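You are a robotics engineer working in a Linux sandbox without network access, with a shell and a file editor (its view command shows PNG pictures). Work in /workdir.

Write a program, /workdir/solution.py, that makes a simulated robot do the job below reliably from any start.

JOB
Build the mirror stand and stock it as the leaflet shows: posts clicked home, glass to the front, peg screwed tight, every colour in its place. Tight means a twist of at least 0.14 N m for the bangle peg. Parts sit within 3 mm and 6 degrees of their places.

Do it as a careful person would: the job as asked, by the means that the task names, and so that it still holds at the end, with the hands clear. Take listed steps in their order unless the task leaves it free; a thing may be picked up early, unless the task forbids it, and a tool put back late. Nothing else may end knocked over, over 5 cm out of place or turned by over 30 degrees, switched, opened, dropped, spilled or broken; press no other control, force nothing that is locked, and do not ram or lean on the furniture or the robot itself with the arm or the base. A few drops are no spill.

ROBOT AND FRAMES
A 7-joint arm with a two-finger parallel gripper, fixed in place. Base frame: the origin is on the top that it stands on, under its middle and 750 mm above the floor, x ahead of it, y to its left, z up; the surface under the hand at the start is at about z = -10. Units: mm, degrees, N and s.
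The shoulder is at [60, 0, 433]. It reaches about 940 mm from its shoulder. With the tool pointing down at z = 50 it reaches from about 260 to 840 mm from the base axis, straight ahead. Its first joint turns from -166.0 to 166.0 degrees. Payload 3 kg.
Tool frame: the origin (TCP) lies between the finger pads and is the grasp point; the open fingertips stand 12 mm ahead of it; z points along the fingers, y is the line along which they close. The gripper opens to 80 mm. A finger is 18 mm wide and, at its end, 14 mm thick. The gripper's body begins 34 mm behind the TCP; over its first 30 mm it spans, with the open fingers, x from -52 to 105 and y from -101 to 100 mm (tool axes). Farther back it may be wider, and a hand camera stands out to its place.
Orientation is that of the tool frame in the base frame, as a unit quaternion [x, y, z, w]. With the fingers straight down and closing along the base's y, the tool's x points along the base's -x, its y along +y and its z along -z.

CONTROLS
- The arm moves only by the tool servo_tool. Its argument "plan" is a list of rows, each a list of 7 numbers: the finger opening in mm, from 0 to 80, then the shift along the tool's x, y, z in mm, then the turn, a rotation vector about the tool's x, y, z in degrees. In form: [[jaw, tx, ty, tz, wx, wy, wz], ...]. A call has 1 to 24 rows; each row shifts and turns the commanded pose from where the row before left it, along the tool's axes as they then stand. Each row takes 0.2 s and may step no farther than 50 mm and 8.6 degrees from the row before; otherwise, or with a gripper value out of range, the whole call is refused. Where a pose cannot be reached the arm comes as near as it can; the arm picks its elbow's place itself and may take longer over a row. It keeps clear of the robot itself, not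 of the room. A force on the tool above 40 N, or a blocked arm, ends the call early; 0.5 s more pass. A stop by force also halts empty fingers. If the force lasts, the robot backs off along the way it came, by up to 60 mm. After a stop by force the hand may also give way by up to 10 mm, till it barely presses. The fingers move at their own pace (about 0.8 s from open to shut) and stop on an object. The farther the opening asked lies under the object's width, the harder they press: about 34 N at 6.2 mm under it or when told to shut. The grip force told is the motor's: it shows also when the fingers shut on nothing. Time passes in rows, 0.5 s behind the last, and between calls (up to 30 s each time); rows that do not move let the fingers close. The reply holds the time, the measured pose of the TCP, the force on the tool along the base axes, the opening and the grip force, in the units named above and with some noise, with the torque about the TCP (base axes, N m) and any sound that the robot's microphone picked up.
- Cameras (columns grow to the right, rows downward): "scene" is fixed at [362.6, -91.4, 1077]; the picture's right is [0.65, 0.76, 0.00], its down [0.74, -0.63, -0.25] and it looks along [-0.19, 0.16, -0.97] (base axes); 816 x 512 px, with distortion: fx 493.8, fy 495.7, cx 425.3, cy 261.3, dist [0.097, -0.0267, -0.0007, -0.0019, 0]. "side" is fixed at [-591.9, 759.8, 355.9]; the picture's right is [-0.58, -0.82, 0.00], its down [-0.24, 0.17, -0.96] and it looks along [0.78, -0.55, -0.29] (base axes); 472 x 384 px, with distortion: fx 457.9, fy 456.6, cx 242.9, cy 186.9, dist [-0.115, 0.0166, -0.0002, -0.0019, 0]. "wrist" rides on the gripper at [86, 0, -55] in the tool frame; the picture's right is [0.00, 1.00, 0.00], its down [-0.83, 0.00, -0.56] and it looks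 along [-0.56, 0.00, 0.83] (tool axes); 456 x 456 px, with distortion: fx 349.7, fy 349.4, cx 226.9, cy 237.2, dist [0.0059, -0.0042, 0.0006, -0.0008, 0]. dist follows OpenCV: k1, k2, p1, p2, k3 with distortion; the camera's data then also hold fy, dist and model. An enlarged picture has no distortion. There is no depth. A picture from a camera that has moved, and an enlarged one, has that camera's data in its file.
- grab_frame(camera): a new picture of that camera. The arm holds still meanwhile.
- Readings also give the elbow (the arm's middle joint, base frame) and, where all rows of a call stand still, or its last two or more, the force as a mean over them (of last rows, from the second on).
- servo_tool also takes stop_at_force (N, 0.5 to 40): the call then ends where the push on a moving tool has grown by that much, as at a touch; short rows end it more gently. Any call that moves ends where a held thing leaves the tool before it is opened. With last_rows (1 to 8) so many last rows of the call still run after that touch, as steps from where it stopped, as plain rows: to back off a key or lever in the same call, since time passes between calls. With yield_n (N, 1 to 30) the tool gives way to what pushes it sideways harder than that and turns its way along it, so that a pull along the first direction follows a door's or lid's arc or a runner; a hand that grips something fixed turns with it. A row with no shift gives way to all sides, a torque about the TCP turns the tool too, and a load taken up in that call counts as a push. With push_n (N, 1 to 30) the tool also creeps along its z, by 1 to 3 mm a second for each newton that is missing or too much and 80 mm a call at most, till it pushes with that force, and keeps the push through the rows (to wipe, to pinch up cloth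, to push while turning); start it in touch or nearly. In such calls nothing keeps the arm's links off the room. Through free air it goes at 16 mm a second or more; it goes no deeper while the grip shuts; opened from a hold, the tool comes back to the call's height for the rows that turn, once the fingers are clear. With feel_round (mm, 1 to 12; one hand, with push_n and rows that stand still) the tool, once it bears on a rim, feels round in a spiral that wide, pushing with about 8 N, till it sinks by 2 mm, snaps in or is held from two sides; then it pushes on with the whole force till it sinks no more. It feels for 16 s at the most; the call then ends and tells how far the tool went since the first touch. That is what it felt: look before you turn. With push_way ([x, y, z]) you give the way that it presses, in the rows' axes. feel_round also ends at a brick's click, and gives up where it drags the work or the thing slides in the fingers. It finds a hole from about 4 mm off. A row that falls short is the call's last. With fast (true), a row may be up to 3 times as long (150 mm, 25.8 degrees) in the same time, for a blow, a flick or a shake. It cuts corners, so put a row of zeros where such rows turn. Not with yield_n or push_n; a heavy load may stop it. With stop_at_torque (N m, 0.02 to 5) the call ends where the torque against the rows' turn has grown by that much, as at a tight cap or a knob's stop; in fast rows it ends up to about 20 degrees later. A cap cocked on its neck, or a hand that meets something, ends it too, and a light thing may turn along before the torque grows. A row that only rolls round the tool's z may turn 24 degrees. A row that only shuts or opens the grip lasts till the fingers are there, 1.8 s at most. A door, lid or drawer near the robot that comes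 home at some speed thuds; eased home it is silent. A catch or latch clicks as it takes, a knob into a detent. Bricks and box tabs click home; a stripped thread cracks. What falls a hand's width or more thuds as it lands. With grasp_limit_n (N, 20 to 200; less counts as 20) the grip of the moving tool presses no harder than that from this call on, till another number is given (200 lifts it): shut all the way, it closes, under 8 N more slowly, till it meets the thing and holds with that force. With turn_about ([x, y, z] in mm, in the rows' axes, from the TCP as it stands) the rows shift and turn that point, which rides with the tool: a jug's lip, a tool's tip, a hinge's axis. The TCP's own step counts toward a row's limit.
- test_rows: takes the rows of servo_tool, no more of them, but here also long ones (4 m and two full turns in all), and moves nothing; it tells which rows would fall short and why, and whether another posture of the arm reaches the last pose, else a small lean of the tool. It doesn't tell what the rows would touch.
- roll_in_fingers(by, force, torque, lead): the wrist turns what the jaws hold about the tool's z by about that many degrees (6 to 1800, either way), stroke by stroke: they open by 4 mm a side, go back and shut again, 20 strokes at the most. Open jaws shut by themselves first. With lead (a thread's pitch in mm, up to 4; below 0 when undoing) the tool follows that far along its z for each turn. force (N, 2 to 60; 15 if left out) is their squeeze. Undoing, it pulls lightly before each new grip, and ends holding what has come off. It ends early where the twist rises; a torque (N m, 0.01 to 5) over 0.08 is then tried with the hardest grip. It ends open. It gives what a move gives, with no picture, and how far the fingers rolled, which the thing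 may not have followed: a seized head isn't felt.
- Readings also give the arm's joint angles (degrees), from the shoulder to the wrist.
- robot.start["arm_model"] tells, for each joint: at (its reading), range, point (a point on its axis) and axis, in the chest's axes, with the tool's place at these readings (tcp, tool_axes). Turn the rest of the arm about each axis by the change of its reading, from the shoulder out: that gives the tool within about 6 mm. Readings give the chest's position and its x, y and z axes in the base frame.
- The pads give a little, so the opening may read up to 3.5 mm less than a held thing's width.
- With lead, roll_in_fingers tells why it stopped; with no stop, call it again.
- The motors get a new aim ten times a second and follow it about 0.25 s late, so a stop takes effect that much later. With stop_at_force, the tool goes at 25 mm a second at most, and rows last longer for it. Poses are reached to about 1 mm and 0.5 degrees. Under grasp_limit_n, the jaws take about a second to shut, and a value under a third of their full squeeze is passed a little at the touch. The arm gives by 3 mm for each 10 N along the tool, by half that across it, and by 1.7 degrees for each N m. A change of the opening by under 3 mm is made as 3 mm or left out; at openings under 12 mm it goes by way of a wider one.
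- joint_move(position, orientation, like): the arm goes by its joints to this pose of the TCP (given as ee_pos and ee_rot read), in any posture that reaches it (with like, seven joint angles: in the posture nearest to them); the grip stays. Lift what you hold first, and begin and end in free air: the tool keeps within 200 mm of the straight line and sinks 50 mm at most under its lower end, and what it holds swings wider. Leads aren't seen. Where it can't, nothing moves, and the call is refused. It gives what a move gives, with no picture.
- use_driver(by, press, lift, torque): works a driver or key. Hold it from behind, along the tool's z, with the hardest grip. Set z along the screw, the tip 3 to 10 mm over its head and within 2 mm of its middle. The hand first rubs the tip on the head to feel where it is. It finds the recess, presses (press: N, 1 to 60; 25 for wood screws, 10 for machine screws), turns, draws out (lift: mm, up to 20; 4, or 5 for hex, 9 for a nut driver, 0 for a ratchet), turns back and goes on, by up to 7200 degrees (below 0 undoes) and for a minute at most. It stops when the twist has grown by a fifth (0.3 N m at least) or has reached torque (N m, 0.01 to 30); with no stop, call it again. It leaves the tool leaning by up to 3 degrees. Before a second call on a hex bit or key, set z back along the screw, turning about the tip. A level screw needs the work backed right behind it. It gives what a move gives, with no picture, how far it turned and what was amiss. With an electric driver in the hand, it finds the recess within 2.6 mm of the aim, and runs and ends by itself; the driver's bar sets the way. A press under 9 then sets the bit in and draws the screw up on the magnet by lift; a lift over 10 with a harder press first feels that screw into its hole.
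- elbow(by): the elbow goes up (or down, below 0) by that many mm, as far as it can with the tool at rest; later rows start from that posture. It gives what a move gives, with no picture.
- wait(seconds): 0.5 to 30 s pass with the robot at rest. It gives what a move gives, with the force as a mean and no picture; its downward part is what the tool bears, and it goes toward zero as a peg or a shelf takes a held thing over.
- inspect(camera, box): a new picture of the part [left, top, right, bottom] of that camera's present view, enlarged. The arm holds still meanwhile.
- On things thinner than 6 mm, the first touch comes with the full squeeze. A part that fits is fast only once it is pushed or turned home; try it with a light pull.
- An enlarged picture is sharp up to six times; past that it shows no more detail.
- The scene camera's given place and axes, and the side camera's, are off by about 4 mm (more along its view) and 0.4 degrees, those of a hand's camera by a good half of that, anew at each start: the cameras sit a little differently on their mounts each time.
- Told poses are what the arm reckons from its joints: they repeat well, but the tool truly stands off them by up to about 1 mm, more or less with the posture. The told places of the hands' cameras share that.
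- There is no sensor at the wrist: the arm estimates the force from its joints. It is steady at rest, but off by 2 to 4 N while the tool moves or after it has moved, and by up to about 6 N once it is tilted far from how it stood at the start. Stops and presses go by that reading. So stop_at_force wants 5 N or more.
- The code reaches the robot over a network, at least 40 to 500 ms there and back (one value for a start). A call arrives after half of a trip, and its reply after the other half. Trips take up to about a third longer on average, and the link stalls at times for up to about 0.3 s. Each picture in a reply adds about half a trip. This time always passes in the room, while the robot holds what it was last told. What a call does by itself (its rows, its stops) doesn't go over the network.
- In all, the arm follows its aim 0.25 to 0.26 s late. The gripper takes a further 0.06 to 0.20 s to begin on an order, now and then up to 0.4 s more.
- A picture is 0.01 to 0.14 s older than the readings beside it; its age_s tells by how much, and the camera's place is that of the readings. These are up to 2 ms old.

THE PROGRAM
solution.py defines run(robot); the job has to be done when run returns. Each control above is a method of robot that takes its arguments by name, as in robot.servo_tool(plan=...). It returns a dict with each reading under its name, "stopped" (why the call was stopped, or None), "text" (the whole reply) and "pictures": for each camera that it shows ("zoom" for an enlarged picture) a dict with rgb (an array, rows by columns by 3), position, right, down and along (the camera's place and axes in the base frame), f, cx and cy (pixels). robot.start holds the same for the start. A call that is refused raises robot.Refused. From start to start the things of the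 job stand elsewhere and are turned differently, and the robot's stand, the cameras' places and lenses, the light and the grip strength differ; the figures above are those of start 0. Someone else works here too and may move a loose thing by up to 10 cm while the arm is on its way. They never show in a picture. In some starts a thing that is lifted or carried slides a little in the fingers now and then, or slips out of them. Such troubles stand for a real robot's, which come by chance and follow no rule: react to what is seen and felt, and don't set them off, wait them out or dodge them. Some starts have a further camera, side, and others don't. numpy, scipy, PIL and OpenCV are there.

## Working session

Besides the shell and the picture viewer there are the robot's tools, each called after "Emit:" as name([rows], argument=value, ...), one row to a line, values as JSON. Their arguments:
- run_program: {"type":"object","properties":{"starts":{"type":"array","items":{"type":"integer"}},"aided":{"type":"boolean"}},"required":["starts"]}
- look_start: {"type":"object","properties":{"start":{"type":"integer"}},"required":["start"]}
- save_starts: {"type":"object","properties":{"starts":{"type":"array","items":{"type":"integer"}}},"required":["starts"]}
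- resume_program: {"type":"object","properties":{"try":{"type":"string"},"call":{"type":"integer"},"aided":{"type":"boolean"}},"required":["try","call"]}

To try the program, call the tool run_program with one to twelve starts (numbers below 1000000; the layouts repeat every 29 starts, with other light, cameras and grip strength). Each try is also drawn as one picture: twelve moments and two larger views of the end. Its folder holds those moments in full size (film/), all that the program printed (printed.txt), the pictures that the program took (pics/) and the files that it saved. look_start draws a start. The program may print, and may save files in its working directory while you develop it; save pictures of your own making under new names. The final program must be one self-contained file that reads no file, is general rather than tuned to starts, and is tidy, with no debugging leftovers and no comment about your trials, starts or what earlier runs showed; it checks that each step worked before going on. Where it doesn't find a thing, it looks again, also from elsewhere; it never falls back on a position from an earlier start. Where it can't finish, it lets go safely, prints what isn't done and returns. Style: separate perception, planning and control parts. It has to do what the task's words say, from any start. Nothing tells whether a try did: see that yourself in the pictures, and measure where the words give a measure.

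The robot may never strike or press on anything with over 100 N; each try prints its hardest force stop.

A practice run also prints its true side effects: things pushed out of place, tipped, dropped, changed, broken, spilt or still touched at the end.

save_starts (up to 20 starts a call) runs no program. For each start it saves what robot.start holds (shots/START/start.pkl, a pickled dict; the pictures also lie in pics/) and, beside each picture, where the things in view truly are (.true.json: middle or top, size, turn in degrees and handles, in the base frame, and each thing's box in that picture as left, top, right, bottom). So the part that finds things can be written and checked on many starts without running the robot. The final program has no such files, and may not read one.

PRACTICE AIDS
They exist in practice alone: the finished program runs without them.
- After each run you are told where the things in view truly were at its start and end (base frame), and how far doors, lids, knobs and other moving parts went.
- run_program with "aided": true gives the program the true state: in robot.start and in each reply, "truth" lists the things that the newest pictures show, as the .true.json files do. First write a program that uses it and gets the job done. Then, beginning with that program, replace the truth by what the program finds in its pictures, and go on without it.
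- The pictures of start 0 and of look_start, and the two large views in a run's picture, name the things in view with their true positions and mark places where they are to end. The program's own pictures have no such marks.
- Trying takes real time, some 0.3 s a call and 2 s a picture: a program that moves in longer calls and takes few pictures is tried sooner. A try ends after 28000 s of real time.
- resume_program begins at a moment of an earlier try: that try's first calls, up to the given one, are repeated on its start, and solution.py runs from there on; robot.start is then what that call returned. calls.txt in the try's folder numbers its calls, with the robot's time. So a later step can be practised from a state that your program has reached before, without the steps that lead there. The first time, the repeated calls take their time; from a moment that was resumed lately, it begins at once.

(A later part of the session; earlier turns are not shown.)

```bash
cd /workdir && cat dev/parts/10_geom.py dev/parts/20_kit.py
```

```text
"""Builds the mirror stand and stocks it in the order of its leaflet.

The parts of this file: geometry helpers, the kit's shapes, perception (edge and
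colour fits of those shapes), planning (kinematics, clearances, grasps), control
(moves and fits) and the job.  Lengths are in mm, angles in degrees, and poses
are 4 x 4 matrices in the robot's base frame.
"""
import copy
import itertools

import cv2
import numpy as np
from scipy import ndimage, optimize
from scipy.spatial.transform import Rotation

# ============================================================== geometry helpers

UP = np.array([0.0, 0.0, 1.0])


def pose(x=0.0, y=0.0, z=0.0, yaw=0.0):
    c, s = np.cos(np.radians(yaw)), np.sin(np.radians(yaw))
    return np.array([[c, -s, 0, x], [s, c, 0, y], [0, 0, 1, z], [0, 0, 0, 1.0]])


def turn(x=0.0, y=0.0, z=0.0):
    """The pose that turns by a rotation vector."""
    T = np.eye(4)
    T[:3, :3] = cv2.Rodrigues(np.radians([x, y, z]))[0]
    return T


def twist(v):
    """The pose of a shift v[:3] and a rotation vector v[3:]."""
    T = turn(*v[3:6])
    T[:3, 3] = v[:3]
    return T


def inv(T):
    I = np.eye(4)
    I[:3, :3] = T[:3, :3].T
    I[:3, 3] = -T[:3, :3].T @ T[:3, 3]
    return I


def apply(T, points):
    return np.asarray(points, float) @ T[:3, :3].T + T[:3, 3]


def shifted(T, by):
    S = T.copy()
    S[:3, 3] += by
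    return S


def raised(T, dz):
    return shifted(T, (0, 0, dz))


def rotvec(T):
    return np.degrees(Rotation.from_matrix(T[:3, :3]).as_rotvec())


def yaw_of(T, axis=0):
    return np.degrees(np.arctan2(T[1, axis], T[0, axis]))


def wrap(angle, period=360.0):
    return (angle + period / 2) % period - period / 2


def norm(v):
    return np.linalg.norm(v, axis=-1)


def unit(v):
    return v / np.maximum(norm(v), 1e-9)[..., None]


def angle_between(a, b):
    return np.degrees(np.arccos(np.clip(np.dot(a, b), -1, 1)))


def blend(A, B, t):
    """The pose a fraction t of the way from A to B."""
    T = A @ turn(*rotvec(inv(A) @ B) * t)
    T[:3, 3] = A[:3, 3] + t * (B[:3, 3] - A[:3, 3])
    return T


def apart(A, B):
    """The distance and the angle between two poses."""
    return norm(A[:3, 3] - B[:3, 3]), norm(rotvec(inv(A) @ B))


class Boxes:
    """A set of oriented boxes: their poses and half sizes."""

    def __init__(self, poses=(), halves=()):
        self.T = np.asarray(poses, float).reshape(-1, 4, 4)
        self.half = np.asarray(halves, float).reshape(-1, 3)

    @classmethod
    def spans(cls, *spans):
        """Upright boxes from (x0, x1, y0, y1, z0, z1) each."""
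        s = np.array(spans, float).reshape(-1, 3, 2)
        return cls([pose(*c) for c in s.mean(2)], abs(s[..., 1] - s[..., 0]) / 2)

    @classmethod
    def drum(cls, r, z0, z1, x=0.0, y=0.0):
        """Four boxes that make an octagon round an upright cylinder."""
        return cls([pose(x, y, (z0 + z1) / 2, a) for a in (0, 45, 90, 135)],
                   [(r, 0.415 * r, (z1 - z0) / 2)] * 4)

    def __add__(self, other):
        return Boxes(np.concatenate([self.T, other.T]), np.concatenate([self.half, other.half]))

    def at(self, T):
        return Boxes(T @ self.T, self.half)

    def grown(self, by):
        return Boxes(self.T, np.maximum(self.half + by, 0.01))

    def corners(self):
        signs = np.array(list(itertools.product((-1, 1), repeat=3)))
        local = self.half[:, None] * signs
        return (local @ self.T[:, :3, :3].transpose(0, 2, 1) + self.T[:, None, :3, 3]).reshape(-1, 3)

    def local(self, points):
        return (points[None] - self.T[:, None, :3, 3]) @ self.T[:, :3, :3]

    def distance(self, points):
        """Each point's distance to the nearest box."""
        if not len(self.T):
            return np.full(len(points), np.inf)
        return norm(np.maximum(abs(self.local(points)) - self.half[:, None], 0)).min(0)

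    def within(self, point, radius):
        keep = norm(np.maximum(abs(self.local(point[None])[:, 0]) - self.half, 0)) < radius
        return Boxes(self.T[keep], self.half[keep])

    def hide(self, points, eye):
        """Which points lie behind a box as seen from the eye."""
        if not len(self.T):
            return np.zeros(len(points), bool)
        p = self.local(points)
        d = self.local(eye[None]) - p
        d = np.where(abs(d) < 1e-9, 1e-9, d)
        a, b = (-self.half[:, None] - p) / d, (self.half[:, None] - p) / d
        enter, leave = np.minimum(a, b).max(2), np.maximum(a, b).min(2)
        return ((enter < leave) & (leave > 0) & (enter < 1)).any(0)


def box_clearance(moving, poses, fixed, enough=30.0):
    """The least gap between boxes carried to each pose and fixed boxes; below 0 they overlap."""
    poses = np.asarray(poses).reshape(-1, 4, 4)
    gaps = np.full(len(poses), enough)
    for T, half in zip(moving.T, moving.half):
        A = poses @ T
        near = norm(np.maximum(abs(fixed.local(A[:, :3, 3])) - fixed.half[:, None], 0)) - norm(half) < gaps
        j, i = np.nonzero(near & (gaps > -5))
        Ra = A[i, :3, :3].transpose(0, 2, 1)
        R, t = Ra @ fixed.T[j, :3, :3], (Ra @ (fixed.T[j, :3, 3] - A[i, :3, 3])[..., None])[..., 0]
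        other = fixed.half[j]
        gap = np.maximum((abs(t) - half - (abs(R) * other[:, None]).sum(2)).max(1),
                         (abs((t[..., None] * R).sum(1)) - other - (abs(R) * half[:, None]).sum(1)).max(1))
        k = gap < gaps[i]
        axes = unit(np.cross(np.eye(3)[None, :, None], R[k].transpose(0, 2, 1)[:, None]).reshape(-1, 9, 3) + 1e-7)
        across = abs((axes * t[k, None]).sum(2)) - abs(axes) @ half - (abs(axes @ R[k]) * other[k, None]).sum(2)
        np.minimum.at(gaps, i[k], np.maximum(gap[k], across.max(1)))
    return gaps


class Edges:
    """Sample points on a shape's edges.

    A row holds a point, the edge's direction, the normals of its two faces, whether it
    only shows as an outline, and the radius to which it is rounded.
    """

    def __init__(self, rows=()):
        self.rows = np.asarray(rows, float).reshape(-1, 14)
        self.points = self.rows[:, :3]

    def __add__(self, other):
        return Edges(np.vstack([self.rows, other.rows]))

    def at(self, T):
        rows = self.rows.copy()
        rows[:, :12] = (rows[:, :12].reshape(-1, 3) @ T[:3, :3].T).reshape(-1, 12)
        rows[:, :3] += T[:3, 3]
        return Edges(rows)

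    def rounded(self, radius):
        return Edges(np.column_stack([self.rows[:, :13], np.full(len(self.rows), radius)]))

    def facing(self, eye):
        """The rows of the edges that face an eye, with each point where its rounding makes it show."""
        a, b = (((eye - self.points) * self.rows[:, k:k + 3]).sum(1) > 0 for k in (6, 9))
        shown = np.where(self.rows[:, 12] > 0, a ^ b, a | b)
        rows = self.rows[shown]
        outward = rows[:, 6:9] + rows[:, 9:12]
        grazed = unit(np.cross(rows[:, 3:6], eye - rows[:, :3]))
        grazed *= np.sign((grazed * outward).sum(1, keepdims=True))
        normal = np.where((a ^ b)[shown, None], grazed, unit(outward))
        rows[:, :3] += rows[:, 13:] * (normal - 2 * outward / (outward ** 2).sum(1, keepdims=True))
        return rows

    @classmethod
    def line(cls, a, b, n1=UP, n2=UP, step=3.0, smooth=False, trim=1.0):
        a, b = np.asarray(a, float), np.asarray(b, float)
        length, d = norm(b - a), unit(b - a)
        trim = min(trim, length / 4)
        n = max(1, round((length - 2 * trim) / step), 0 if smooth else min(6, round(length)))
        along = trim + (np.arange(n) + 0.5) * (length - 2 * trim) / n
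        return cls([[*(a + t * d), *d, *n1, *n2, smooth, 0] for t in along])

    @classmethod
    def rectangle(cls, hx, hy, z, face=UP, hole=False, step=3.0, trim=1.0):
        """The rim of a level face, or of a hole in one."""
        out = cls()
        for n, h, w in (((1, 0), hx, hy), ((0, 1), hy, hx), ((-1, 0), hx, hy), ((0, -1), hy, hx)):
            n = np.array([*n, 0.0])
            mid, d = n * h + UP * z, np.cross(UP, n) * w
            out += cls.line(mid - d, mid + d, face, face if hole else n, step, trim=trim)
        return out

    @classmethod
    def block(cls, hx, hy, z0, z1, step=3.0):
        out = cls.rectangle(hx, hy, z1, step=step) + cls.rectangle(hx, hy, z0, -UP, step=step)
        for sx, sy in itertools.product((-1, 1), repeat=2):
            out += cls.line((sx * hx, sy * hy, z0), (sx * hx, sy * hy, z1), (sx, 0, 0), (0, sy, 0),
                            step * 1.5, smooth=True)
        return out

    @classmethod
    def circle(cls, r, z, n1=(0, 1), n2=(0, 1), step=3.0, smooth=False):
        """A level circle; the faces' normals are given as (outward, upward)."""
        n = max(10, round(2 * np.pi * r / step))
        angles = np.arange(n) * 2 * np.pi / n
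        return cls([[r * c, r * s, z, -s, c, 0, n1[0] * c, n1[0] * s, n1[1], n2[0] * c, n2[0] * s, n2[1], smooth, 0]
                    for c, s in zip(np.cos(angles), np.sin(angles))])

    @classmethod
    def lathe(cls, profile, step=3.0, soft=()):
        """A turned solid from its (radius, height) profile; corners listed in soft show no crease."""
        p = np.array(profile, float)
        normals = [(0, -1)] + [tuple(unit(np.array([d[1], -d[0]]))) for d in np.diff(p, axis=0)] + [(0, 1)]
        parts = [cls.circle(r, z, normals[k], normals[k + 1], step, k in soft) for k, (r, z) in enumerate(p)]
        c, s = np.cos(np.radians(5)), np.sin(np.radians(5))
        rib = cls()
        for (r0, z0), (r1, z1), (nr, nz) in zip(p, p[1:], normals[1:]):
            if z1 - z0 > 2:
                rib += cls.line((r0, 0, z0), (r1, 0, z1), (nr * c, nr * s, nz), (nr * c, -nr * s, nz), step, True, 0.5)
        parts += [rib.at(pose(yaw=a)) for a in range(0, 360, 10)]
        return cls(np.vstack([part.rows for part in parts]))


# ============================================================== the kit's shapes


class Shape:
    """What is known of a rigid thing: its edges and the boxes that it fills."""

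    def __init__(self, edges, boxes=Boxes(), profile=None):
        self.edges, self.boxes = edges, boxes
        self.profile = None if profile is None else np.array(profile, float)

    def visible(self, eye):
        """The edge samples that an eye, given in the shape's frame, can see."""
        rows = self.edges.facing(eye)
        if self.profile is None:
            return rows[~self.boxes.grown(-1.0).hide(rows[:, :3], eye)]
        ray = rows[:, None, :3] + unit(eye - rows[:, None, :3]) * np.arange(2.0, 120, 3)[:, None]
        radius = np.interp(ray[..., 2], self.profile[:, 1], self.profile[:, 0], 0, 0)
        return rows[~(norm(ray[..., :2]) < radius - 0.4).any(1)]

    @classmethod
    def turned(cls, profile, drums, step=3.0, soft=()):
        boxes = sum((Boxes.drum(*drum) for drum in drums), Boxes())
        return cls(Edges.lathe(profile, step, soft), boxes, profile)


# The board's frame lies in the middle of its top: x to the right, y to the back.
BOARD_THICKNESS = 21.0
MORTISES = ((-88, 55), (88, 55))
STUD = (125, -25)
STUD_HEIGHT, STUD_COLLAR, STUD_PITCH, STUD_TURNS = 13.0, 1.5, 1.15, 3
HOLDER_POCKET = (-135, -22)
RACK_POCKET = (-32, -35)
WELLS = {"teal nail polish": (62, -48), "yellow nail polish": (62, 0)}
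POCKET_DEPTH = 11.0
SOCKETS = {"red lipstick": -49.5, "pink lipstick": -16.5, "orange lipstick": 16.5, "purple lipstick": 49.5}
SOCKET_DEPTH = 24.0
BRUSH_HOLES = {"black powder brush": 20, "white blusher brush": -20}
BRUSH_HOLE_DEPTH = 41.0
TENON, POST_TOP, PIN_TOP = 12.0, 138.0, 148.0
CHAMFER = 0.7

# A tray's frame lies in the middle of its floor, turned about like the board's.
TRAY_HALF = (115, 135)
TRAY_FLOOR, TRAY_RIM = 6.0, 4.0
POST_STANDS = ((0, -5), (-60, -5))
MIRROR_STAND = (0, 95)
RAIL_STAND = (0, -90, 8)
BRUSH_STANDS = {"black powder brush": (-75, 90), "white blusher brush": (-20, 90)}
POST_STAND_HEIGHT, MIRROR_STAND_HEIGHT, BRUSH_STAND_HEIGHT = 24.0, 32.0, 32.0

# The leaflet's frame lies in the middle of its lower edge, z up along the sheet.
LEAFLET_PLACE = pose(0, 160, -BOARD_THICKNESS) @ turn(x=-27)  # about, in the board's frame
LEAFLET_SIZE = (420, 297)


def board_shape():
    edges = Edges.rectangle(170, 75, 0, trim=14, step=6)
    holes = Edges.rectangle(68.3, 18.35, 0, hole=True).at(pose(*RACK_POCKET))
    holes += Edges.rectangle(18.35, 40.3, 0, hole=True).at(pose(*HOLDER_POCKET))
    for xy in MORTISES:
        holes += Edges.rectangle(6.15, 9.15, 0, hole=True, step=1.5).at(pose(*xy))
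    for xy in WELLS.values():
        holes += Edges.circle(14.3, 0, step=2.5).at(pose(*xy))
    boxes = Boxes.spans((-170, 170, -75, 75, -BOARD_THICKNESS, 0)) + Boxes.drum(4, 0, STUD_HEIGHT, *STUD)
    return Shape(edges + holes.at(pose(z=-CHAMFER)), boxes)


def tray_shape(fittings):
    x, y = TRAY_HALF
    edges = Edges.rectangle(x - 0.3, y - 0.3, TRAY_RIM, trim=14, step=6)
    spans = [(-x, x, -y, y, -TRAY_FLOOR, 0)]
    for s in (-1, 1):
        spans += [(s * x, s * (x - 4.5), -y + 4, y - 4, 0, TRAY_RIM), (-x + 4, x - 4, s * y, s * (y - 4.5), 0, TRAY_RIM)]
    spans += [(cx - hx, cx + hx, cy - hy, cy + hy, 0, h) for cx, cy, hx, hy, h in fittings]
    return Shape(edges, Boxes.spans(*spans))


def leaflet_shape():
    w, h = LEAFLET_SIZE[0] / 2, LEAFLET_SIZE[1]
    front = (0, -1, 0)
    corners = [(-w, 0, 0), (w, 0, 0), (w, 0, h), (-w, 0, h), (-w, 0, 0)]
    edges = sum((Edges.line(a, b, front, front, 8) for a, b in zip(corners, corners[1:])), Edges())
    return Shape(edges, Boxes.spans((-w, w, 0, 6, 0, h), (-w + 30, w - 30, 0, 130, 0, h - 60)))


def post_shape():
    edges = Edges.lathe([(3.35, POST_TOP - 2), (3.35, PIN_TOP - 3.5), (2.05, PIN_TOP - 0.2)], 1.5, soft=(1,))
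    edges += Edges.block(6, 9, 0, TENON - 1).rounded(0.8)
    boxes = Boxes.spans((-5.5, 5.5, -8.5, 8.5, 0, POST_TOP - 2), (-3.5, 3.5, -3.5, 3.5, POST_TOP - 4, PIN_TOP))
    for s in (-1, 1):
        edges += Edges.block(10.8, 3.7, TENON - 0.6, POST_TOP - 1.3, 2.5).rounded(1.7).at(pose(y=s * 7.25))
        boxes += Boxes.spans((-11, 11, s * 3.4, s * 11, TENON, POST_TOP))
    return Shape(edges, boxes)


def block_shape(hx, hy, h, rounding, step, extra=Edges()):
    return Shape(Edges.block(hx, hy, 0, h, step).rounded(rounding) + extra, Boxes.spans((-hx, hx, -hy, hy, 0, h)))


def copies(edges, places):
    return sum((edges.at(pose(*xy)) for xy in places), Edges())


def rack_shape():
    sockets = copies(Edges.rectangle(9.8, 9.8, 28 - CHAMFER, hole=True), [(x, 0) for x in SOCKETS.values()])
    shape = block_shape(68, 18, 28, 1.5, 4, sockets)
    walls = [(x - 6.7, x + 6.7) for x in (-33, 0, 33)] + [(-68, -59.3), (59.3, 68)]
    shape.boxes = Boxes.spans((-68, 68, 9.8, 18, 0, 28), (-68, 68, -18, -9.8, 0, 28), *[(*x, -18, 18, 0, 28) for x in walls])
    return shape


def bangle_shape():
    edges = Edges.circle(28.4, 16, step=2.5) + Edges.circle(27.1, 16, step=2.5)
    boxes = Boxes([pose(yaw=a) @ pose(28, 0, 8) for a in range(0, 360, 30)], [(2, 8, 8)] * 12)
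    return Shape(edges, boxes)


def brush_shape(head):
    profile = [(5.1, 0), (6.6, 71), (7, 89), (head - 0.2, 111), (0.8 * head, 120.3)]
    drums = [(6.7, 0, 91), ((7 + head) / 2, 91, 102), (head - 1, 102, 117), (0.8 * head, 117, 122)]
    return Shape.turned(profile, drums, 2.5, soft=(3,))


def peg_shape():
    shape = Shape.turned([(20, 0), (20, 40), (17, 48), (10, 52)], [(20, 0, 47), (14, 47, 52)], soft=(1, 2, 3))
    shape.edges += Edges.circle(5, 0, (0, -1), (0, -1), 2)
    return shape


def finger_marks():
    """The edges of the open fingers' pads, in the tool's frame."""
    x, tip, heel, side = 8.8, 9.55, -5.4, (1, 0, 0)
    edges = Edges()
    for s in (-1, 1):
        for a, b in (((x, 41, tip), (x, 49, tip)), ((x, 41, heel), (x, 47, heel)), ((-x, 41, heel), (-x, 47, heel)),
                     ((x, 49.15, 9), (x, 49.15, -5)), ((-7, 48.2, heel), (6, 48.2, heel))):
            edges += Edges.line(np.multiply(a, (1, s, 1)), np.multiply(b, (1, s, 1)), side, side, 0.4, trim=0.5)
    return Shape(edges)


BOARD = board_shape()
PARTS_TRAY = tray_shape([(*xy, 15, 15, POST_STAND_HEIGHT) for xy in POST_STANDS]
                        + [(x, MIRROR_STAND[1], 9, 12, MIRROR_STAND_HEIGHT) for x in (-55, 55)]
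                        + [(x, RAIL_STAND[1], 5, 25, RAIL_STAND[2]) for x in (-50, 50)])
STOCK_TRAY = tray_shape([(*xy, 11, 11, BRUSH_STAND_HEIGHT) for xy in BRUSH_STANDS.values()])
LEAFLET = leaflet_shape()
FINGER_MARKS = finger_marks()
ROOM = Boxes.spans((-1500, 1500, -1500, 500, -100, 0), (-1500, 1500, 370, 500, 0, 1500))  # table and wall behind the board

# The robot's stand and trunk in the base frame, and its hand in the tool's frame.
STAND = Boxes.spans((-196, 147, -130, 215, 70, 100)) + Boxes.drum(118, -20, 70) + Boxes.drum(28, 100, 1300, -159, 175)
TRUNK = Boxes.spans((-95, 105, -92, 92, 100, 118)) + Boxes.drum(70, 100, 240, 60, 0) + Boxes.drum(58, 240, 500, 60, 0)
CAMERA = pose(84.9, -0.8, -54.4) @ turn(y=-34.21) @ pose(yaw=90)  # the wrist camera as told, in the tool's frame
PALM = (Boxes.spans((-14, 14, -101, 100, -40, -34), (-20, 20, -102, 101, -60, -38), (-24, 24, -104, 102, -100, -60),
                    (-53, -24, -15, 15, -100, -50), (-32, 32, -105, 92, -135, -98), (72, 106, -15, 15, -80, -47))
        + Boxes.drum(45, -165, -98) + Boxes([pose(55, 0, -83) @ turn(y=-24)], [(36, 5, 6)]))


def finger_boxes(opening, closed=None):
    """The fingers at an opening, or all that they sweep from there to a narrower one."""
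    inner, outer = (opening if closed is None else closed) / 2, opening / 2
    spans = []
    for s in (-1, 1):
        spans += [(-6.5, 6.5, s * inner, s * (outer + 14), 9, 12), (-8.8, 8.8, s * inner, s * (outer + 14), -7, 9.5),
                  (-10, 10, s * (inner + 8), s * (outer + 21), -18, -7),
                  (-11, 11, s * (inner + 8), s * (outer + 28), -34, -18)]
    return Boxes.spans(*spans)


DOWN = np.diag([-1.0, 1.0, -1.0, 1.0])
PAD_MIDDLE = 3.0  # the pads' two grooves cross this far ahead of the TCP


class Grasp:
    """A way to hold a thing: the tool's pose in the thing's frame, the width there and a cost."""

    def __init__(self, T, width, cost=0.0):
        self.T, self.width, self.cost, self.family = T, width, cost, None
        self.lean = angle_between(T[:3, 2], -UP)


def grasps(points, yaws, leans, width, roll=0):
    """Grasps with the hand at each yaw and leaning either way, at points (toward the camera, across, height, cost)."""
    return [Grasp(pose(yaw=yaw) @ pose(-p[0], *p[1:3]) @ turn(x=roll) @ DOWN @ turn(y=lean) @ pose(z=-PAD_MIDDLE),
                  width, p[3] + abs(lean) / 30)
            for p in points for yaw in yaws for lean in {s * a for a in leans for s in (1, -1)}]


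class Kind:
    """A sort of loose part.  Its frame lies in the middle of its foot as it stands in place.

    It looks the same after a turn by symmetry (0: round); stand is how deep it sits in its holder on the tray.
    """

    def __init__(self, shape, height, symmetry, ways_to_hold, stand=0.0):
        self.shape, self.height, self.stand = shape, height, stand
        clear = box_clearance(PALM, [grasp.T for grasp in ways_to_hold], shape.boxes) > 1.5
        self.grasps = list(itertools.compress(ways_to_hold, clear))
        self.round = symmetry == 0
        self.turns = range(0, 360, symmetry or 15)
        self.middle = np.array([0, 0, height / 2])
        spins = np.array([pose(yaw=a) for a in self.turns])
        for grasp in self.grasps:  # grasps that the symmetry makes alike share a family
            grasp.family = min(T.tobytes() for T in np.rint(100 * spins @ grasp.T + 0.01).astype(int))

    def aligned(self, T, like):
        """Of the poses that look the same as T, the one nearest to another."""
        D = inv(T) @ like
        yaw = np.degrees(np.arctan2(D[1, 0] - D[0, 1], D[0, 0] + D[1, 1]))
        return T @ pose(yaw=yaw if self.round else yaw - wrap(yaw, self.turns.step))

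    def misfit(self, T, wanted):
        """How far a part's middle is from where it is wanted, and by what angle it is off."""
        middle = pose(*self.middle)
        return apart(T @ middle, self.aligned(wanted, T) @ middle)


HALVES, CROSSWISE, QUARTERS, ALL_ROUND = (0, 180), (90, 270), (0, 90, 180, 270), range(0, 360, 15)
LEANS = (0, 7, 14, 22, 30, 40, 50)

POST = Kind(post_shape(), PIN_TOP, 180, grasps([(0, 0, 122, 0)], HALVES, LEANS, 22)
            + grasps([(0, 0, 122, 3)], CROSSWISE, LEANS, 22), POST_STAND_HEIGHT)
MIRROR = Kind(block_shape(82, 3, 124, 0.5, 4), 124, 360,
              grasps([(x, 0, z, abs(x - 15) / 10 + (z - 102) / 30) for x in (0, -15, 15, 30) for z in (102, 113)],
                     HALVES, (0, 10, 20, 25, 30, 35), 6), MIRROR_STAND_HEIGHT)
for way in MIRROR.grasps:  # the camera should see past its end, down to its lower corner
    way.cost += 4 * (abs((way.T @ CAMERA)[0, 3]) < 90)
RAIL = Kind(block_shape(102, 11, 12, 1.2, 5, copies(Edges.circle(3.7, 12, step=1.2), [(-88, 0), (88, 0)])), 12, 180,
            grasps([(x, 0, z, abs(x - 25) / 15 + (z - 6) / 10) for x in (0, -25, 25, -70, 70, -93, 93) for z in (6, 10.5)],
                   HALVES, LEANS + (56,), 22))
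PEG = Kind(peg_shape(), 52, 0, grasps([(0, 0, 30, 0)], ALL_ROUND, (0, 35, 40, 45, 50), 39)
           + grasps([(0, 0, 24, -2)], ALL_ROUND, (70, 90, 110), 39)
           + sum((grasps([(0, 0, 26, 3)], ALL_ROUND, (0,), 52, roll) for roll in (-90, 90)), []))
HOLDER = Kind(block_shape(18, 40, 45, 1.5, 3, copies(Edges.circle(6.9, 45 - CHAMFER, step=1.5), [(0, -20), (0, 20)])),
              45, 180, grasps([(x, 0, z, abs(x) / 15 + (z - 36) / 10) for x in (0, -15, 15, -30, 30) for z in (36, 44)],
                              CROSSWISE, LEANS + (60,), 36))
RACK = Kind(rack_shape(), 28, 180,
            grasps([(x, 0, z, abs(x) / 20 + (z - 22) / 10) for x in (0, -20, 20, -40, 40, -58, 58) for z in (22, 28)],
                   HALVES, LEANS, 36)
            + [grasp for x, wall in ((0, 13.4), (-33, 13.4), (33, 13.4), (-63.65, 8.7), (63.65, 8.7))
               for z, leans in ((22, (0,)), (28, (0, 5)), (30.5, (0, 8, 14)))
               for grasp in grasps([(0, x, z, abs(x) / 20 + (z - 22) / 3)], CROSSWISE, leans, wall)])
LIPSTICK = Kind(block_shape(9.5, 9.5, 72, 1.5, 2.5, Edges.rectangle(9.4, 9.4, 24, step=2.5, trim=2)), 72, 90,
                grasps([(0, 0, 62, 0), (0, 0, 68, 0.3)], QUARTERS, LEANS, 19))
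POLISH = Kind(Shape.turned([(13.9, 0), (13.9, 29), (8.1, 36), (7.1, 66)], [(14, 0, 34), (7.5, 34, 66)], 2.5), 66, 0,
              grasps([(0, 0, 57, 0)], ALL_ROUND, (0, 45), 14) + grasps([(0, 0, 57, 2)], ALL_ROUND, (11, 20, 32), 14))
BANGLE = Kind(bangle_shape(), 16, 0, grasps([(0, 0, 12, 0), (0, 0, 15, 0.4)], ALL_ROUND, (0, 15, 30, 45), 60))
BY_HANDLE = (grasps([(0, 0, z, abs(z - 75) / 30) for z in (80, 65, 50)], ALL_ROUND, (45,), 13)
             + grasps([(0, 0, z, abs(z - 75) / 30 - 2) for z in range(10, 81, 7)], ALL_ROUND, (90,), 13)
             + grasps([(0, 0, z, abs(z - 75) / 30) for z in (12, 40, 70)], ALL_ROUND, (110, 130), 13))
POWDER_BRUSH = Kind(brush_shape(16), 123, 0, grasps([(0, 0, 111, 0)], ALL_ROUND, (0, 60, 90), 30) + BY_HANDLE,
                    BRUSH_STAND_HEIGHT)
BLUSHER_BRUSH = Kind(brush_shape(11), 123, 0, grasps([(0, 0, 111, 0)], ALL_ROUND, (0, 60, 90), 20) + BY_HANDLE,
                     BRUSH_STAND_HEIGHT)

KINDS = {"first post": POST, "second post": POST, "mirror": MIRROR, "top rail": RAIL, "bangle peg": PEG,
         "brush holder": HOLDER, "lipstick rack": RACK, **dict.fromkeys(SOCKETS, LIPSTICK),
         **dict.fromkeys(WELLS, POLISH), "bangle": BANGLE,
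         "black powder brush": POWDER_BRUSH, "white blusher brush": BLUSHER_BRUSH}


class Seat:
    """A place for a part: its pose there, how far above it starts to enter, and how far it may be left to sink."""

    def __init__(self, T, entry=0.0, sink=0.0, press=8.0, threaded=False):
        self.T, self.entry, self.sink, self.press, self.threaded = T, entry, sink, press, threaded
        self.final = False

    def on(self, board):
        seat = copy.copy(self)
        seat.T, seat.final = board @ self.T, True
        return seat


SEATS = {  # in the board's frame
    "first post": Seat(pose(*MORTISES[1], 0.5 - TENON), TENON, press=30),
    "second post": Seat(pose(*MORTISES[0], 0.5 - TENON), TENON, press=30),
    "mirror": Seat(pose(0, 55, 0.5), POST_TOP - TENON, press=12),
    "top rail": Seat(pose(0, 55, POST_TOP - TENON), PIN_TOP - POST_TOP, press=20),
    "bangle peg": Seat(pose(*STUD, STUD_COLLAR), STUD_HEIGHT - STUD_COLLAR, threaded=True),
    "brush holder": Seat(pose(*HOLDER_POCKET, -POCKET_DEPTH), POCKET_DEPTH, 6),
    "lipstick rack": Seat(pose(*RACK_POCKET, -POCKET_DEPTH), POCKET_DEPTH, 9),
    **{name: Seat(pose(*RACK_POCKET) @ pose(x, 0, 28 - POCKET_DEPTH - SOCKET_DEPTH), SOCKET_DEPTH, 17)
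       for name, x in SOCKETS.items()},
    **{name: Seat(pose(*xy, -POCKET_DEPTH), POCKET_DEPTH, 6) for name, xy in WELLS.items()},
    "bangle": Seat(pose(*STUD), 52, 12),
    **{name: Seat(pose(*HOLDER_POCKET) @ pose(0, y, 45 - POCKET_DEPTH - BRUSH_HOLE_DEPTH), BRUSH_HOLE_DEPTH, 26)
       for name, y in BRUSH_HOLES.items()}}
STEPS = (("first post", "second post"), ("mirror",), ("top rail",), ("bangle peg",), ("lipstick rack", "brush holder"),
         tuple(SOCKETS), ("yellow nail polish", "teal nail polish", "bangle"), tuple(BRUSH_HOLES))


class Part:
    def __init__(self, name):
        self.name, self.kind = name, KINDS[name]
        self.T = None  # where it is, if known and not in the hand
        self.placed = False

    @property
    def middle(self):
        return apply(self.T, self.kind.middle)


class World:
    """Where everything is, as far as it has been seen."""

    def __init__(self):
        self.room = self.board = self.parts_tray = self.stock_tray = self.leaflet = None
        self.parts = {name: Part(name) for name in KINDS}
        self.mishaps = []  # tool poses at which something did not work

    @property
    def table(self):
        return self.board[2, 3] - BOARD_THICKNESS

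    def seat(self, part):
        return SEATS[part.name].on(self.board)

    def mistrust(self, tool):
        """The cost of a tool pose for being like those that did not work."""
        return sum(4 * ramp(norm(np.divide(apart(tool, T), (60, 60))), 1, 0) for T in self.mishaps)

    def move_board(self, T):
        for part in self.parts.values():
            if part.placed:
                part.T = T @ inv(self.board) @ part.T
        self.board = T

    def over_table(self, points):
        """Which points lie within the spread of things that stand on the table."""
        feet = [apply(T, np.array([(x, y, 0) for x in (-1, 1) for y in (-1, 1)]) * (*TRAY_HALF, 0))
                for T in (self.parts_tray, self.stock_tray)] + [np.zeros((1, 3))]
        hull = cv2.convexHull(np.vstack(feet)[:, :2].astype(np.float32))
        return np.array([cv2.pointPolygonTest(hull, (float(x), float(y)), False) > 0 for x, y, _ in points])

    def fixtures(self):
        if self.board is None:
            return Boxes()
        if self.leaflet is None:
            leaflet = LEAFLET.boxes.grown((140, 35, 10)).at(self.board @ LEAFLET_PLACE)
        else:
            leaflet = LEAFLET.boxes.at(self.leaflet)
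        return (ROOM.at(raised(self.room, self.table - self.room[2, 3])) + BOARD.boxes.at(self.board) + leaflet
                + PARTS_TRAY.boxes.at(self.parts_tray) + STOCK_TRAY.boxes.at(self.stock_tray))

    def assembly(self):
        """The shape of the board with what is fixed on it."""
        fixed = [(p.kind.shape, SEATS[p.name].T) for p in self.parts.values() if p.placed and p.kind in (POST, RACK, HOLDER)]
        return Shape(sum((shape.edges.at(T) for shape, T in fixed), BOARD.edges),
                     sum((shape.boxes.at(T) for shape, T in fixed), BOARD.boxes))

    def loose_on_board(self):
        loose = [p for p in self.parts.values() if p.placed and p.kind not in (POST, RACK, HOLDER)]
        return sum((p.kind.shape.boxes.at(p.T) for p in loose), Boxes())

    def obstacles(self, *but):
        known = [p for p in self.parts.values() if p.T is not None and p not in but]
        return sum((p.kind.shape.boxes.at(p.T) for p in known), self.fixtures())
```

```bash
cd /workdir && cat dev/parts/30_view.py dev/parts/32_layout.py
```

```text
# ==================================================================== perception


class View:
    """An enlarged (hence undistorted) picture and the pose of its camera."""

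    def __init__(self, picture, joints=None):
        axes = np.column_stack([picture[k] for k in ("right", "down", "along")])
        u, _, vt = np.linalg.svd(axes)
        self.told = np.eye(4)
        self.told[:3, :3], self.told[:3, 3] = u @ vt, picture["position"]
        self.T, self.joints, self.tool = self.told, joints, None
        self.f, self.centre = picture["f"], np.array([picture["cx"], picture["cy"]])
        self.rgb = np.asarray(picture["rgb"], np.float32)
        self.size = np.array(self.rgb.shape[1::-1])
        self.log = np.log(cv2.GaussianBlur(self.rgb, (0, 0), 0.9) + 12)
        self.blinds = Boxes()  # the robot's own parts in this picture
        self._edge_maps = {}

    @property
    def eye(self):
        return self.T[:3, 3]

    def in_frame(self, frame):
        """The same picture, with places reckoned in another frame."""
        view = copy.copy(self)
        view.T, view.blinds = inv(frame) @ self.T, self.blinds.at(inv(frame))
        return view

    def pixels(self, in_camera):
        return self.centre + self.f * in_camera[..., :2] / np.maximum(in_camera[..., 2:], 1.0)

    def project(self, points):
        return self.pixels(apply(inv(self.T), points))

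    def inside(self, uv, margin=2.0):
        return ((uv >= margin) & (uv <= self.size - 1 - margin)).all(-1)

    def sees(self, points, blinds=Boxes()):
        return self.inside(self.project(points)) & ~(blinds + self.blinds).hide(points, self.eye)

    def edge_map(self, radius):
        """For eight directions, how clear an edge lies within a radius of each pixel."""
        radius = int(round(radius))
        if radius not in self._edge_maps:
            gx, gy = (cv2.Sobel(self.log, -1, *order) / 8 for order in ((1, 0), (0, 1)))
            xx, yy, xy = (gx * gx).sum(2), (gy * gy).sum(2), (gx * gy).sum(2)
            direction, clear = np.arctan2(2 * xy, xx - yy) / 2, (xx + yy) / (xx + yy + 0.04 ** 2)
            disc = cv2.getStructuringElement(cv2.MORPH_ELLIPSE, (2 * radius + 1,) * 2)
            maps = [cv2.dilate(clear * np.cos(direction - k * np.pi / 8) ** 8, disc) for k in range(8)]
            self._edge_maps[radius] = np.stack([cv2.GaussianBlur(m, (0, 0), 0.3 + radius / 2) for m in maps])
        return self._edge_maps[radius]

    def on_level(self, uv, z):
        """Where the rays of some pixels meet a level plane."""
        xy = (np.asarray(uv, float) - self.centre) / self.f
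        ray = np.concatenate([xy, np.ones_like(xy[..., :1])], -1) @ self.T[:3, :3].T
        return self.eye + ray * (z - self.eye[2]) / np.minimum(ray[..., 2:], -1e-3)


def sample(image, uv):
    """Bilinear samples of an image at an array of pixel places."""
    flat = uv.reshape(-1, 2).astype(np.float32)
    width = 1024
    grid = np.pad(flat, ((0, -len(flat) % width), (0, 0))).reshape(-1, width, 2)
    values = cv2.remap(image, grid, None, cv2.INTER_LINEAR, borderMode=cv2.BORDER_REPLICATE)
    return values.reshape(grid.shape[0] * width, -1)[:len(flat)].reshape(uv.shape[:-1] + image.shape[2:])


class Trace:
    """The picture edges that lie near a shape's visible edges in one view."""

    STEPS = 41
    CLEAR = 0.03  # step in log brightness per pixel that makes a clear edge

    def __init__(self, view, shape, in_camera, reach, blinds):
        self.view = view
        rows = shape.visible(inv(in_camera)[:3, 3])
        p = apply(in_camera, rows[:, :3])
        keep = view.inside(view.pixels(p)) & (p[:, 2] > 20)
        keep[keep] = ~(blinds + view.blinds).hide(apply(view.T, p[keep]), view.eye)
        self.share = keep.mean() if len(keep) else 0.0
        rows, p = rows[keep], p[keep]
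        self.points, self.uv = rows[:, :3], view.pixels(p)
        self.scale = view.f / p[:, 2]
        tangent = view.pixels(p + rows[:, 3:6] @ in_camera[:3, :3].T) - self.uv
        self.length = np.minimum(norm(tangent) / self.scale, 1)
        tangent = unit(tangent)
        self.normal = tangent[:, ::-1] * (1, -1)
        self.weight = self.length / np.sqrt(1 + (tangent @ tangent.T) ** 8 @ self.length / 6)  # rare directions count more
        self.offset = self.strength = np.zeros((0, 1))
        if len(p):
            self._find_edges(tangent, np.maximum(reach * self.scale, 4.0))

    def _find_edges(self, tangent, reach):
        offset = reach[:, None] * np.linspace(-1, 1, self.STEPS)
        spacing = offset[:, 1:2] - offset[:, :1]
        half = np.maximum(0.7, spacing / 2)[..., None] * self.normal[:, None]
        line = self.uv[:, None] + offset[..., None] * self.normal[:, None]
        line = line + np.array([-1.5, 0, 1.5])[:, None, None, None] * tangent[:, None]
        step = norm((sample(self.view.log, line + half) - sample(self.view.log, line - half)).mean(0)) / 1.4
        left, mid, right = step[:, :-2], step[:, 1:-1], step[:, 2:]
        peak = (mid >= left) & (mid > right)
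        shift = np.clip(0.5 * (right - left) / np.maximum(2 * mid - left - right, 1e-9), -0.5, 0.5)
        self.offset = offset[:, 1:-1] + shift * spacing
        self.strength = np.where(peak, mid, 0)

    def moved(self, in_camera):
        """How far each sample moves across its edge, in pixels, for another pose."""
        return ((self.view.pixels(apply(in_camera, self.points)) - self.uv) * self.normal).sum(1)

    def match(self, moved, tolerance):
        """For each sample the way to its likeliest edge, in pixels, and the trust in that edge."""
        way = self.offset - moved[:, None]
        near = np.exp(-0.5 * (way / np.maximum(tolerance * self.scale, 1.0)[:, None]) ** 2)
        best = np.arange(len(way)), (np.minimum(self.strength, 8 * self.CLEAR) ** 0.7 * near).argmax(1)
        strength = self.strength[best]
        return way[best], near[best] * strength ** 2 / (strength ** 2 + self.CLEAR ** 2)


class Fit:
    """Adjusts the numbers x till the shapes' edges lie on the pictures' edges.

    scene(x) lists (view, shape, the shape's pose in that camera); spread is how
    far each number is expected to lie from zero, reach how far off an edge may be.
    """

    def __init__(self, scene, spread, reach=4.0, blinds=Boxes(), finest=0.4):
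        spread = np.asarray(spread, float)
        self.x = np.zeros(len(spread))
        tolerance = reach / 2
        while True:
            self.traces = [Trace(*item, 2.5 * tolerance, blinds) for item in scene(self.x)]
            self._settle(scene, spread, tolerance)
            if tolerance <= finest:
                break
            tolerance = max(finest, tolerance * 0.6)
        trust = [t.match(m, finest)[1] for t, m in zip(self.traces, self._moved(scene, self.x))]
        self.trust, weight = np.concatenate(trust), np.concatenate([t.weight for t in self.traces])
        self.score = self.trust @ weight / (weight.sum() + 1)
        self.share = max(t.share for t in self.traces)

    def _moved(self, scene, x):
        return [t.moved(item[2]) for t, item in zip(self.traces, scene(x))]

    def _settle(self, scene, spread, tolerance):
        scale = np.concatenate([t.scale for t in self.traces])
        length = np.concatenate([t.length for t in self.traces])
        noise = np.hypot(1.0, scale * tolerance)
        h = 0.01
        J = np.column_stack([np.concatenate(self._moved(scene, self.x + d)) / h for d in np.eye(len(spread)) * h])
        for _ in range(4):
            matches = [t.match(m, tolerance) for t, m in zip(self.traces, self._moved(scene, self.x))]
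            way, trust = (np.concatenate(part) for part in zip(*matches))
            JW = J.T * (trust * length / noise ** 2)
            self.covariance = np.linalg.inv(JW @ J + np.diag(spread ** -2.0))
            self.x = self.x + self.covariance @ (JW @ way - self.x / spread ** 2)


def refine(views, shape, T, spread, reach=3.0, blinds=Boxes(), finest=0.4, about=None):
    """The pose near T at which a shape fits the views, and that fit.

    spread gives the expected error along the base axes and about them, at a point or the shape's middle.
    """
    middle = pose(*(apply(T, shape.edges.points.mean(0)) if about is None else about))
    local, cameras = inv(middle) @ T, [inv(view.T) @ middle for view in views]

    def scene(x):
        moved = twist(x) @ local
        return [(view, shape, camera @ moved) for view, camera in zip(views, cameras)]

    fit = Fit(scene, np.maximum(spread, 1e-3), reach, blinds, finest)
    return middle @ twist(fit.x) @ local, fit


def disc_grid(radius, step):
    line = np.arange(-(radius // step), radius // step + 1) * step
    grid = np.array([(x, y, 0.0) for x in line for y in line])
    return grid[norm(grid) <= radius]


def sweep(views, shape, poses, radius, step, blinds=Boxes(), most=90):
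    """Slides a shape level about each pose; gives the best edge score and place for each, best first."""
    shifts, found = disc_grid(radius, step), []
    for T in poses:
        total, weight = np.zeros(len(shifts)), np.zeros(len(shifts))
        for view in views:
            rows = shape.visible(apply(inv(T), view.eye))
            rows = rows[np.linspace(0, len(rows) - 1, min(most, len(rows))).astype(int)]
            points = apply(T, rows[:, :3])
            shown = ~(blinds + view.blinds).hide(points, view.eye)
            scale = view.f / norm(points.mean(0) - view.eye)
            along = view.project(points + rows[:, 3:6] @ T[:3, :3].T) - view.project(points)
            direction = np.rint(np.arctan2(along[:, 1], along[:, 0]) * 8 / np.pi + 4).astype(int) % 8
            length = norm(along) / max(norm(along).sum(), 1e-6)
            uv = view.pixels(apply(inv(view.T), points) + (shifts @ view.T[:3, :3])[:, None])
            counts = view.inside(uv) * shown * length
            u, v = np.moveaxis(np.clip(uv + 0.5, 0, view.size - 1).astype(int), 2, 0)
            total += (view.edge_map(min(0.5 * step * scale, 20))[direction, v, u] * counts).sum(1)
            weight += counts.sum(1)
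        score = total / (weight + 0.15)
        found.append((score.max(), shifted(T, shifts[score.argmax()])))
    return sorted(found, key=lambda item: -item[0])


def spun(T, angles, about=(0, 0, 0)):
    """The pose turned about the upright through one of its points, by each angle."""
    pivot = pose(*apply(T, about))
    return [pivot @ pose(yaw=a) @ inv(pivot) @ T for a in angles]


def best_fit(views, shape, guesses, spread, reach, blinds=Boxes(), finest=0.4):
    """The best score and pose that any of the guesses can be refined to."""
    fits = [refine(views, shape, T, spread, reach, blinds, finest) for _, T in guesses]
    return max(((fit.score, T) for T, fit in fits), key=lambda item: item[0])


class Calibration:
    """How the wrist camera sits on its mount, and by how much the joints are off their readings."""

    SPREAD = np.array([2.5] * 3 + [0.3] * 3 + [0.12] * 7)

    def __init__(self, x=np.zeros(13)):
        self.camera, self.bias = CAMERA @ twist(x[:6]), x[6:]

    def correction(self, joints):
        told, true = arm_frames([joints, joints + self.bias])[:, 7]
        return true @ inv(told)

    def place(self, view):
        view.tool = self.correction(view.joints) @ view.told @ inv(CAMERA)
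        view.T = view.tool @ self.camera


def calibrate(board_views, finger_views, rough):
    """The calibration and the board's pose that explain views of the board and of the open fingers."""
    boards, fingers = [], []
    guesses = [raised(T, dz) for T in spun(rough, np.arange(-4.5, 5, 1.5)) for dz in (-12, -6, 0, 6, 12)]
    for view in board_views:
        score, T = best_fit([view], BOARD, sweep([view], BOARD, guesses, 36, 4)[:3], (4, 4, 4, 1, 1, 2), 7, finest=0.3)
        log('board view', score)
        if score > 0.6:
            boards.append((view, view.project(apply(T, BOARD.edges.points[::20]))))
    for view in finger_views:
        view = view.in_frame(view.T)
        near = sweep([view], FINGER_MARKS, [raised(inv(CAMERA), dz) for dz in range(-8, 9, 2)], 9, 0.5)
        score, T = best_fit([view], FINGER_MARKS, near[:3], (1, 1, 2, 0.3, 0.3, 0.3), 1, finest=0.15)
        log('finger view', score)
        if score > 0.55:
            fingers.append((view, view.project(apply(T, FINGER_MARKS.edges.points[::8]))))
    if len(boards) < 4 or len(fingers) < 2:
        return None, rough

    def misses(x):
        trial, board, off = Calibration(x[:13]), rough @ pose(*x[13:]), [x[:13] / Calibration.SPREAD]
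        for view, uv in boards:
            trial.place(view)
            off.append((view.project(apply(board, BOARD.edges.points[::20])) - uv)[view.inside(uv)].ravel() / 1.5)
        for view, uv in fingers:
            marks = apply(inv(trial.camera), FINGER_MARKS.edges.points[::8])
            off.append((view.pixels(marks) - uv)[view.inside(uv)].ravel() / 4)
        return np.concatenate(off)

    x = optimize.least_squares(misses, np.zeros(17)).x
    log('calibration', x, np.sqrt((misses(x) ** 2).mean()))
    return Calibration(x[:13]), rough @ pose(*x[13:])


def fit_in_hand(view, kind, held):
    """A held part's pose in the tool's frame and how well it shows there; it may have slid between the pads."""
    pads = turn(x=-90)  # the frame in which the pads are level
    views = [view.in_frame(view.tool @ pads)]
    T = inv(pads) @ held
    best, fit = refine(views, kind.shape, T, (0.7, 0.5, 0.3, 0.4, 0.4, 0.7), 3.0, about=(0, 0, 0))
    score = fit.score
    guesses = sweep(views, kind.shape, [pose(yaw=a) @ T for a in np.arange(-24, 25, 1.5)], 15, 1.5)
    for _, guess in guesses[:3]:
        slid_to, fit = refine(views, kind.shape, guess, (2, 2, 0.3, 0.4, 0.4, 2), 3.0, about=(0, 0, 0))
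        if fit.score > score + 0.06:
            best, score = slid_to, fit.score - 0.05
    return pads @ best, score


def fit_board(views, world, blinds, about, radius=15.0, angle=3.0):
    """The board's pose and how well it shows there; it is light and may have slid on the table."""
    shape = world.assembly()
    best, fit = refine(views, shape, world.board, (0.8, 0.8, 0, 0, 0, 0.2), 2.5, blinds, about=about)
    score, step = fit.score, 2 + radius / 30
    guesses = sweep(views, shape, spun(world.board, np.arange(-angle, angle + 0.1, step / 2.5)), radius, step, blinds, 200)
    for _, guess in guesses[:3]:
        slid_to, fit = refine(views, shape, guess, (3, 3, 0, 0, 0, 1), 1.5 * step, blinds, about=about)
        if fit.score > score + 0.06:
            best, score = slid_to, fit.score - 0.05
    return best, score


def log_colour(rgb):
    """Log brightness, log of red over green and log of green over blue."""
    log = np.log(rgb + 4.0)
    return np.stack([log.mean(-1), log[..., 0] - log[..., 1], log[..., 1] - log[..., 2]], -1)


def ramp(value, zero, one):
    return np.clip((value - zero) / (one - zero), 0, 1)


class TableMap:
    """The colours of the table top as the scene camera sees them, to find the board and the trays."""

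    CELL = 5.0
    CORNER = np.array([-600.0, -1100.0])

    def __init__(self):
        self.grid = self.CORNER + self.CELL * np.dstack(np.meshgrid(np.arange(350), np.arange(440)))
        self.walnut = self.bamboo = np.zeros(self.grid.shape[:2], np.float32)

    def add(self, view):
        uv = view.project(np.dstack([self.grid, np.full(self.grid.shape[:2], 8.0)]))
        seen = view.inside(uv)
        colour = log_colour(sample(cv2.GaussianBlur(view.rgb, (0, 0), 1.2), uv))
        light, red, yellow = np.moveaxis(colour - np.median(colour[seen], 0), 2, 0)
        seen = seen * ramp(light, -1.6, -1.2)
        walnut = seen * ramp(red, 0.15, 0.25) * ramp(yellow, 0.0, 0.1) * ramp(yellow - red, 0.1, 0.02)
        bamboo = seen * ramp(red, 0.08, 0.15) * ramp(yellow, 0.2, 0.3) * ramp(yellow - red, 0.02, 0.1)
        self.walnut = np.maximum(self.walnut, walnut).astype(np.float32)
        self.bamboo = np.maximum(self.bamboo, bamboo).astype(np.float32)

    def _rectangle(self, likeness, half, yaws, near=None):
        """The pose of the rectangle that the colour fills best, and how well it does."""
        cells = self.CELL * np.dstack(np.meshgrid(np.arange(-44, 45), np.arange(-44, 45)))
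        best = (-np.inf, None)
        for yaw in yaws:
            outside = (abs(cells @ pose(yaw=yaw)[:2, :2]) - half).max(2)
            body = ramp(outside, 2.5, -2.5)
            kernel = (body - (1 - body) * (outside < 15)) / body.sum()
            score = cv2.filter2D(likeness, -1, kernel.astype(np.float32), borderType=cv2.BORDER_CONSTANT)
            if near is not None:
                score[norm(self.grid - near[:2]) > 200] = -1
            at = np.unravel_index(score.argmax(), score.shape)
            if score[at] > best[0]:
                best = (score[at], pose(*self.grid[at], 0, yaw))
        return best

    def layout(self):
        """The rough poses of the board and the two trays, and how well the worst of them shows."""
        shown, board = self._rectangle(self.walnut, (170, 75), np.arange(0, 180, 2.0))
        if apply(inv(board), (0, 0, 0))[1] > 0:  # its front faces the robot
            board = board @ pose(yaw=180)
        poses = [raised(board, BOARD_THICKNESS - 5)]
        for side in (-1, 1):
            score, tray = self._rectangle(self.bamboo, TRAY_HALF, yaw_of(board) + np.arange(-40, 41, 2.0),
                                          apply(board, (side * 330, 0, 0)))
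            poses.append(raised(tray, TRAY_FLOOR - 5))
            shown = min(shown, score / 0.8)
        return poses, shown
```

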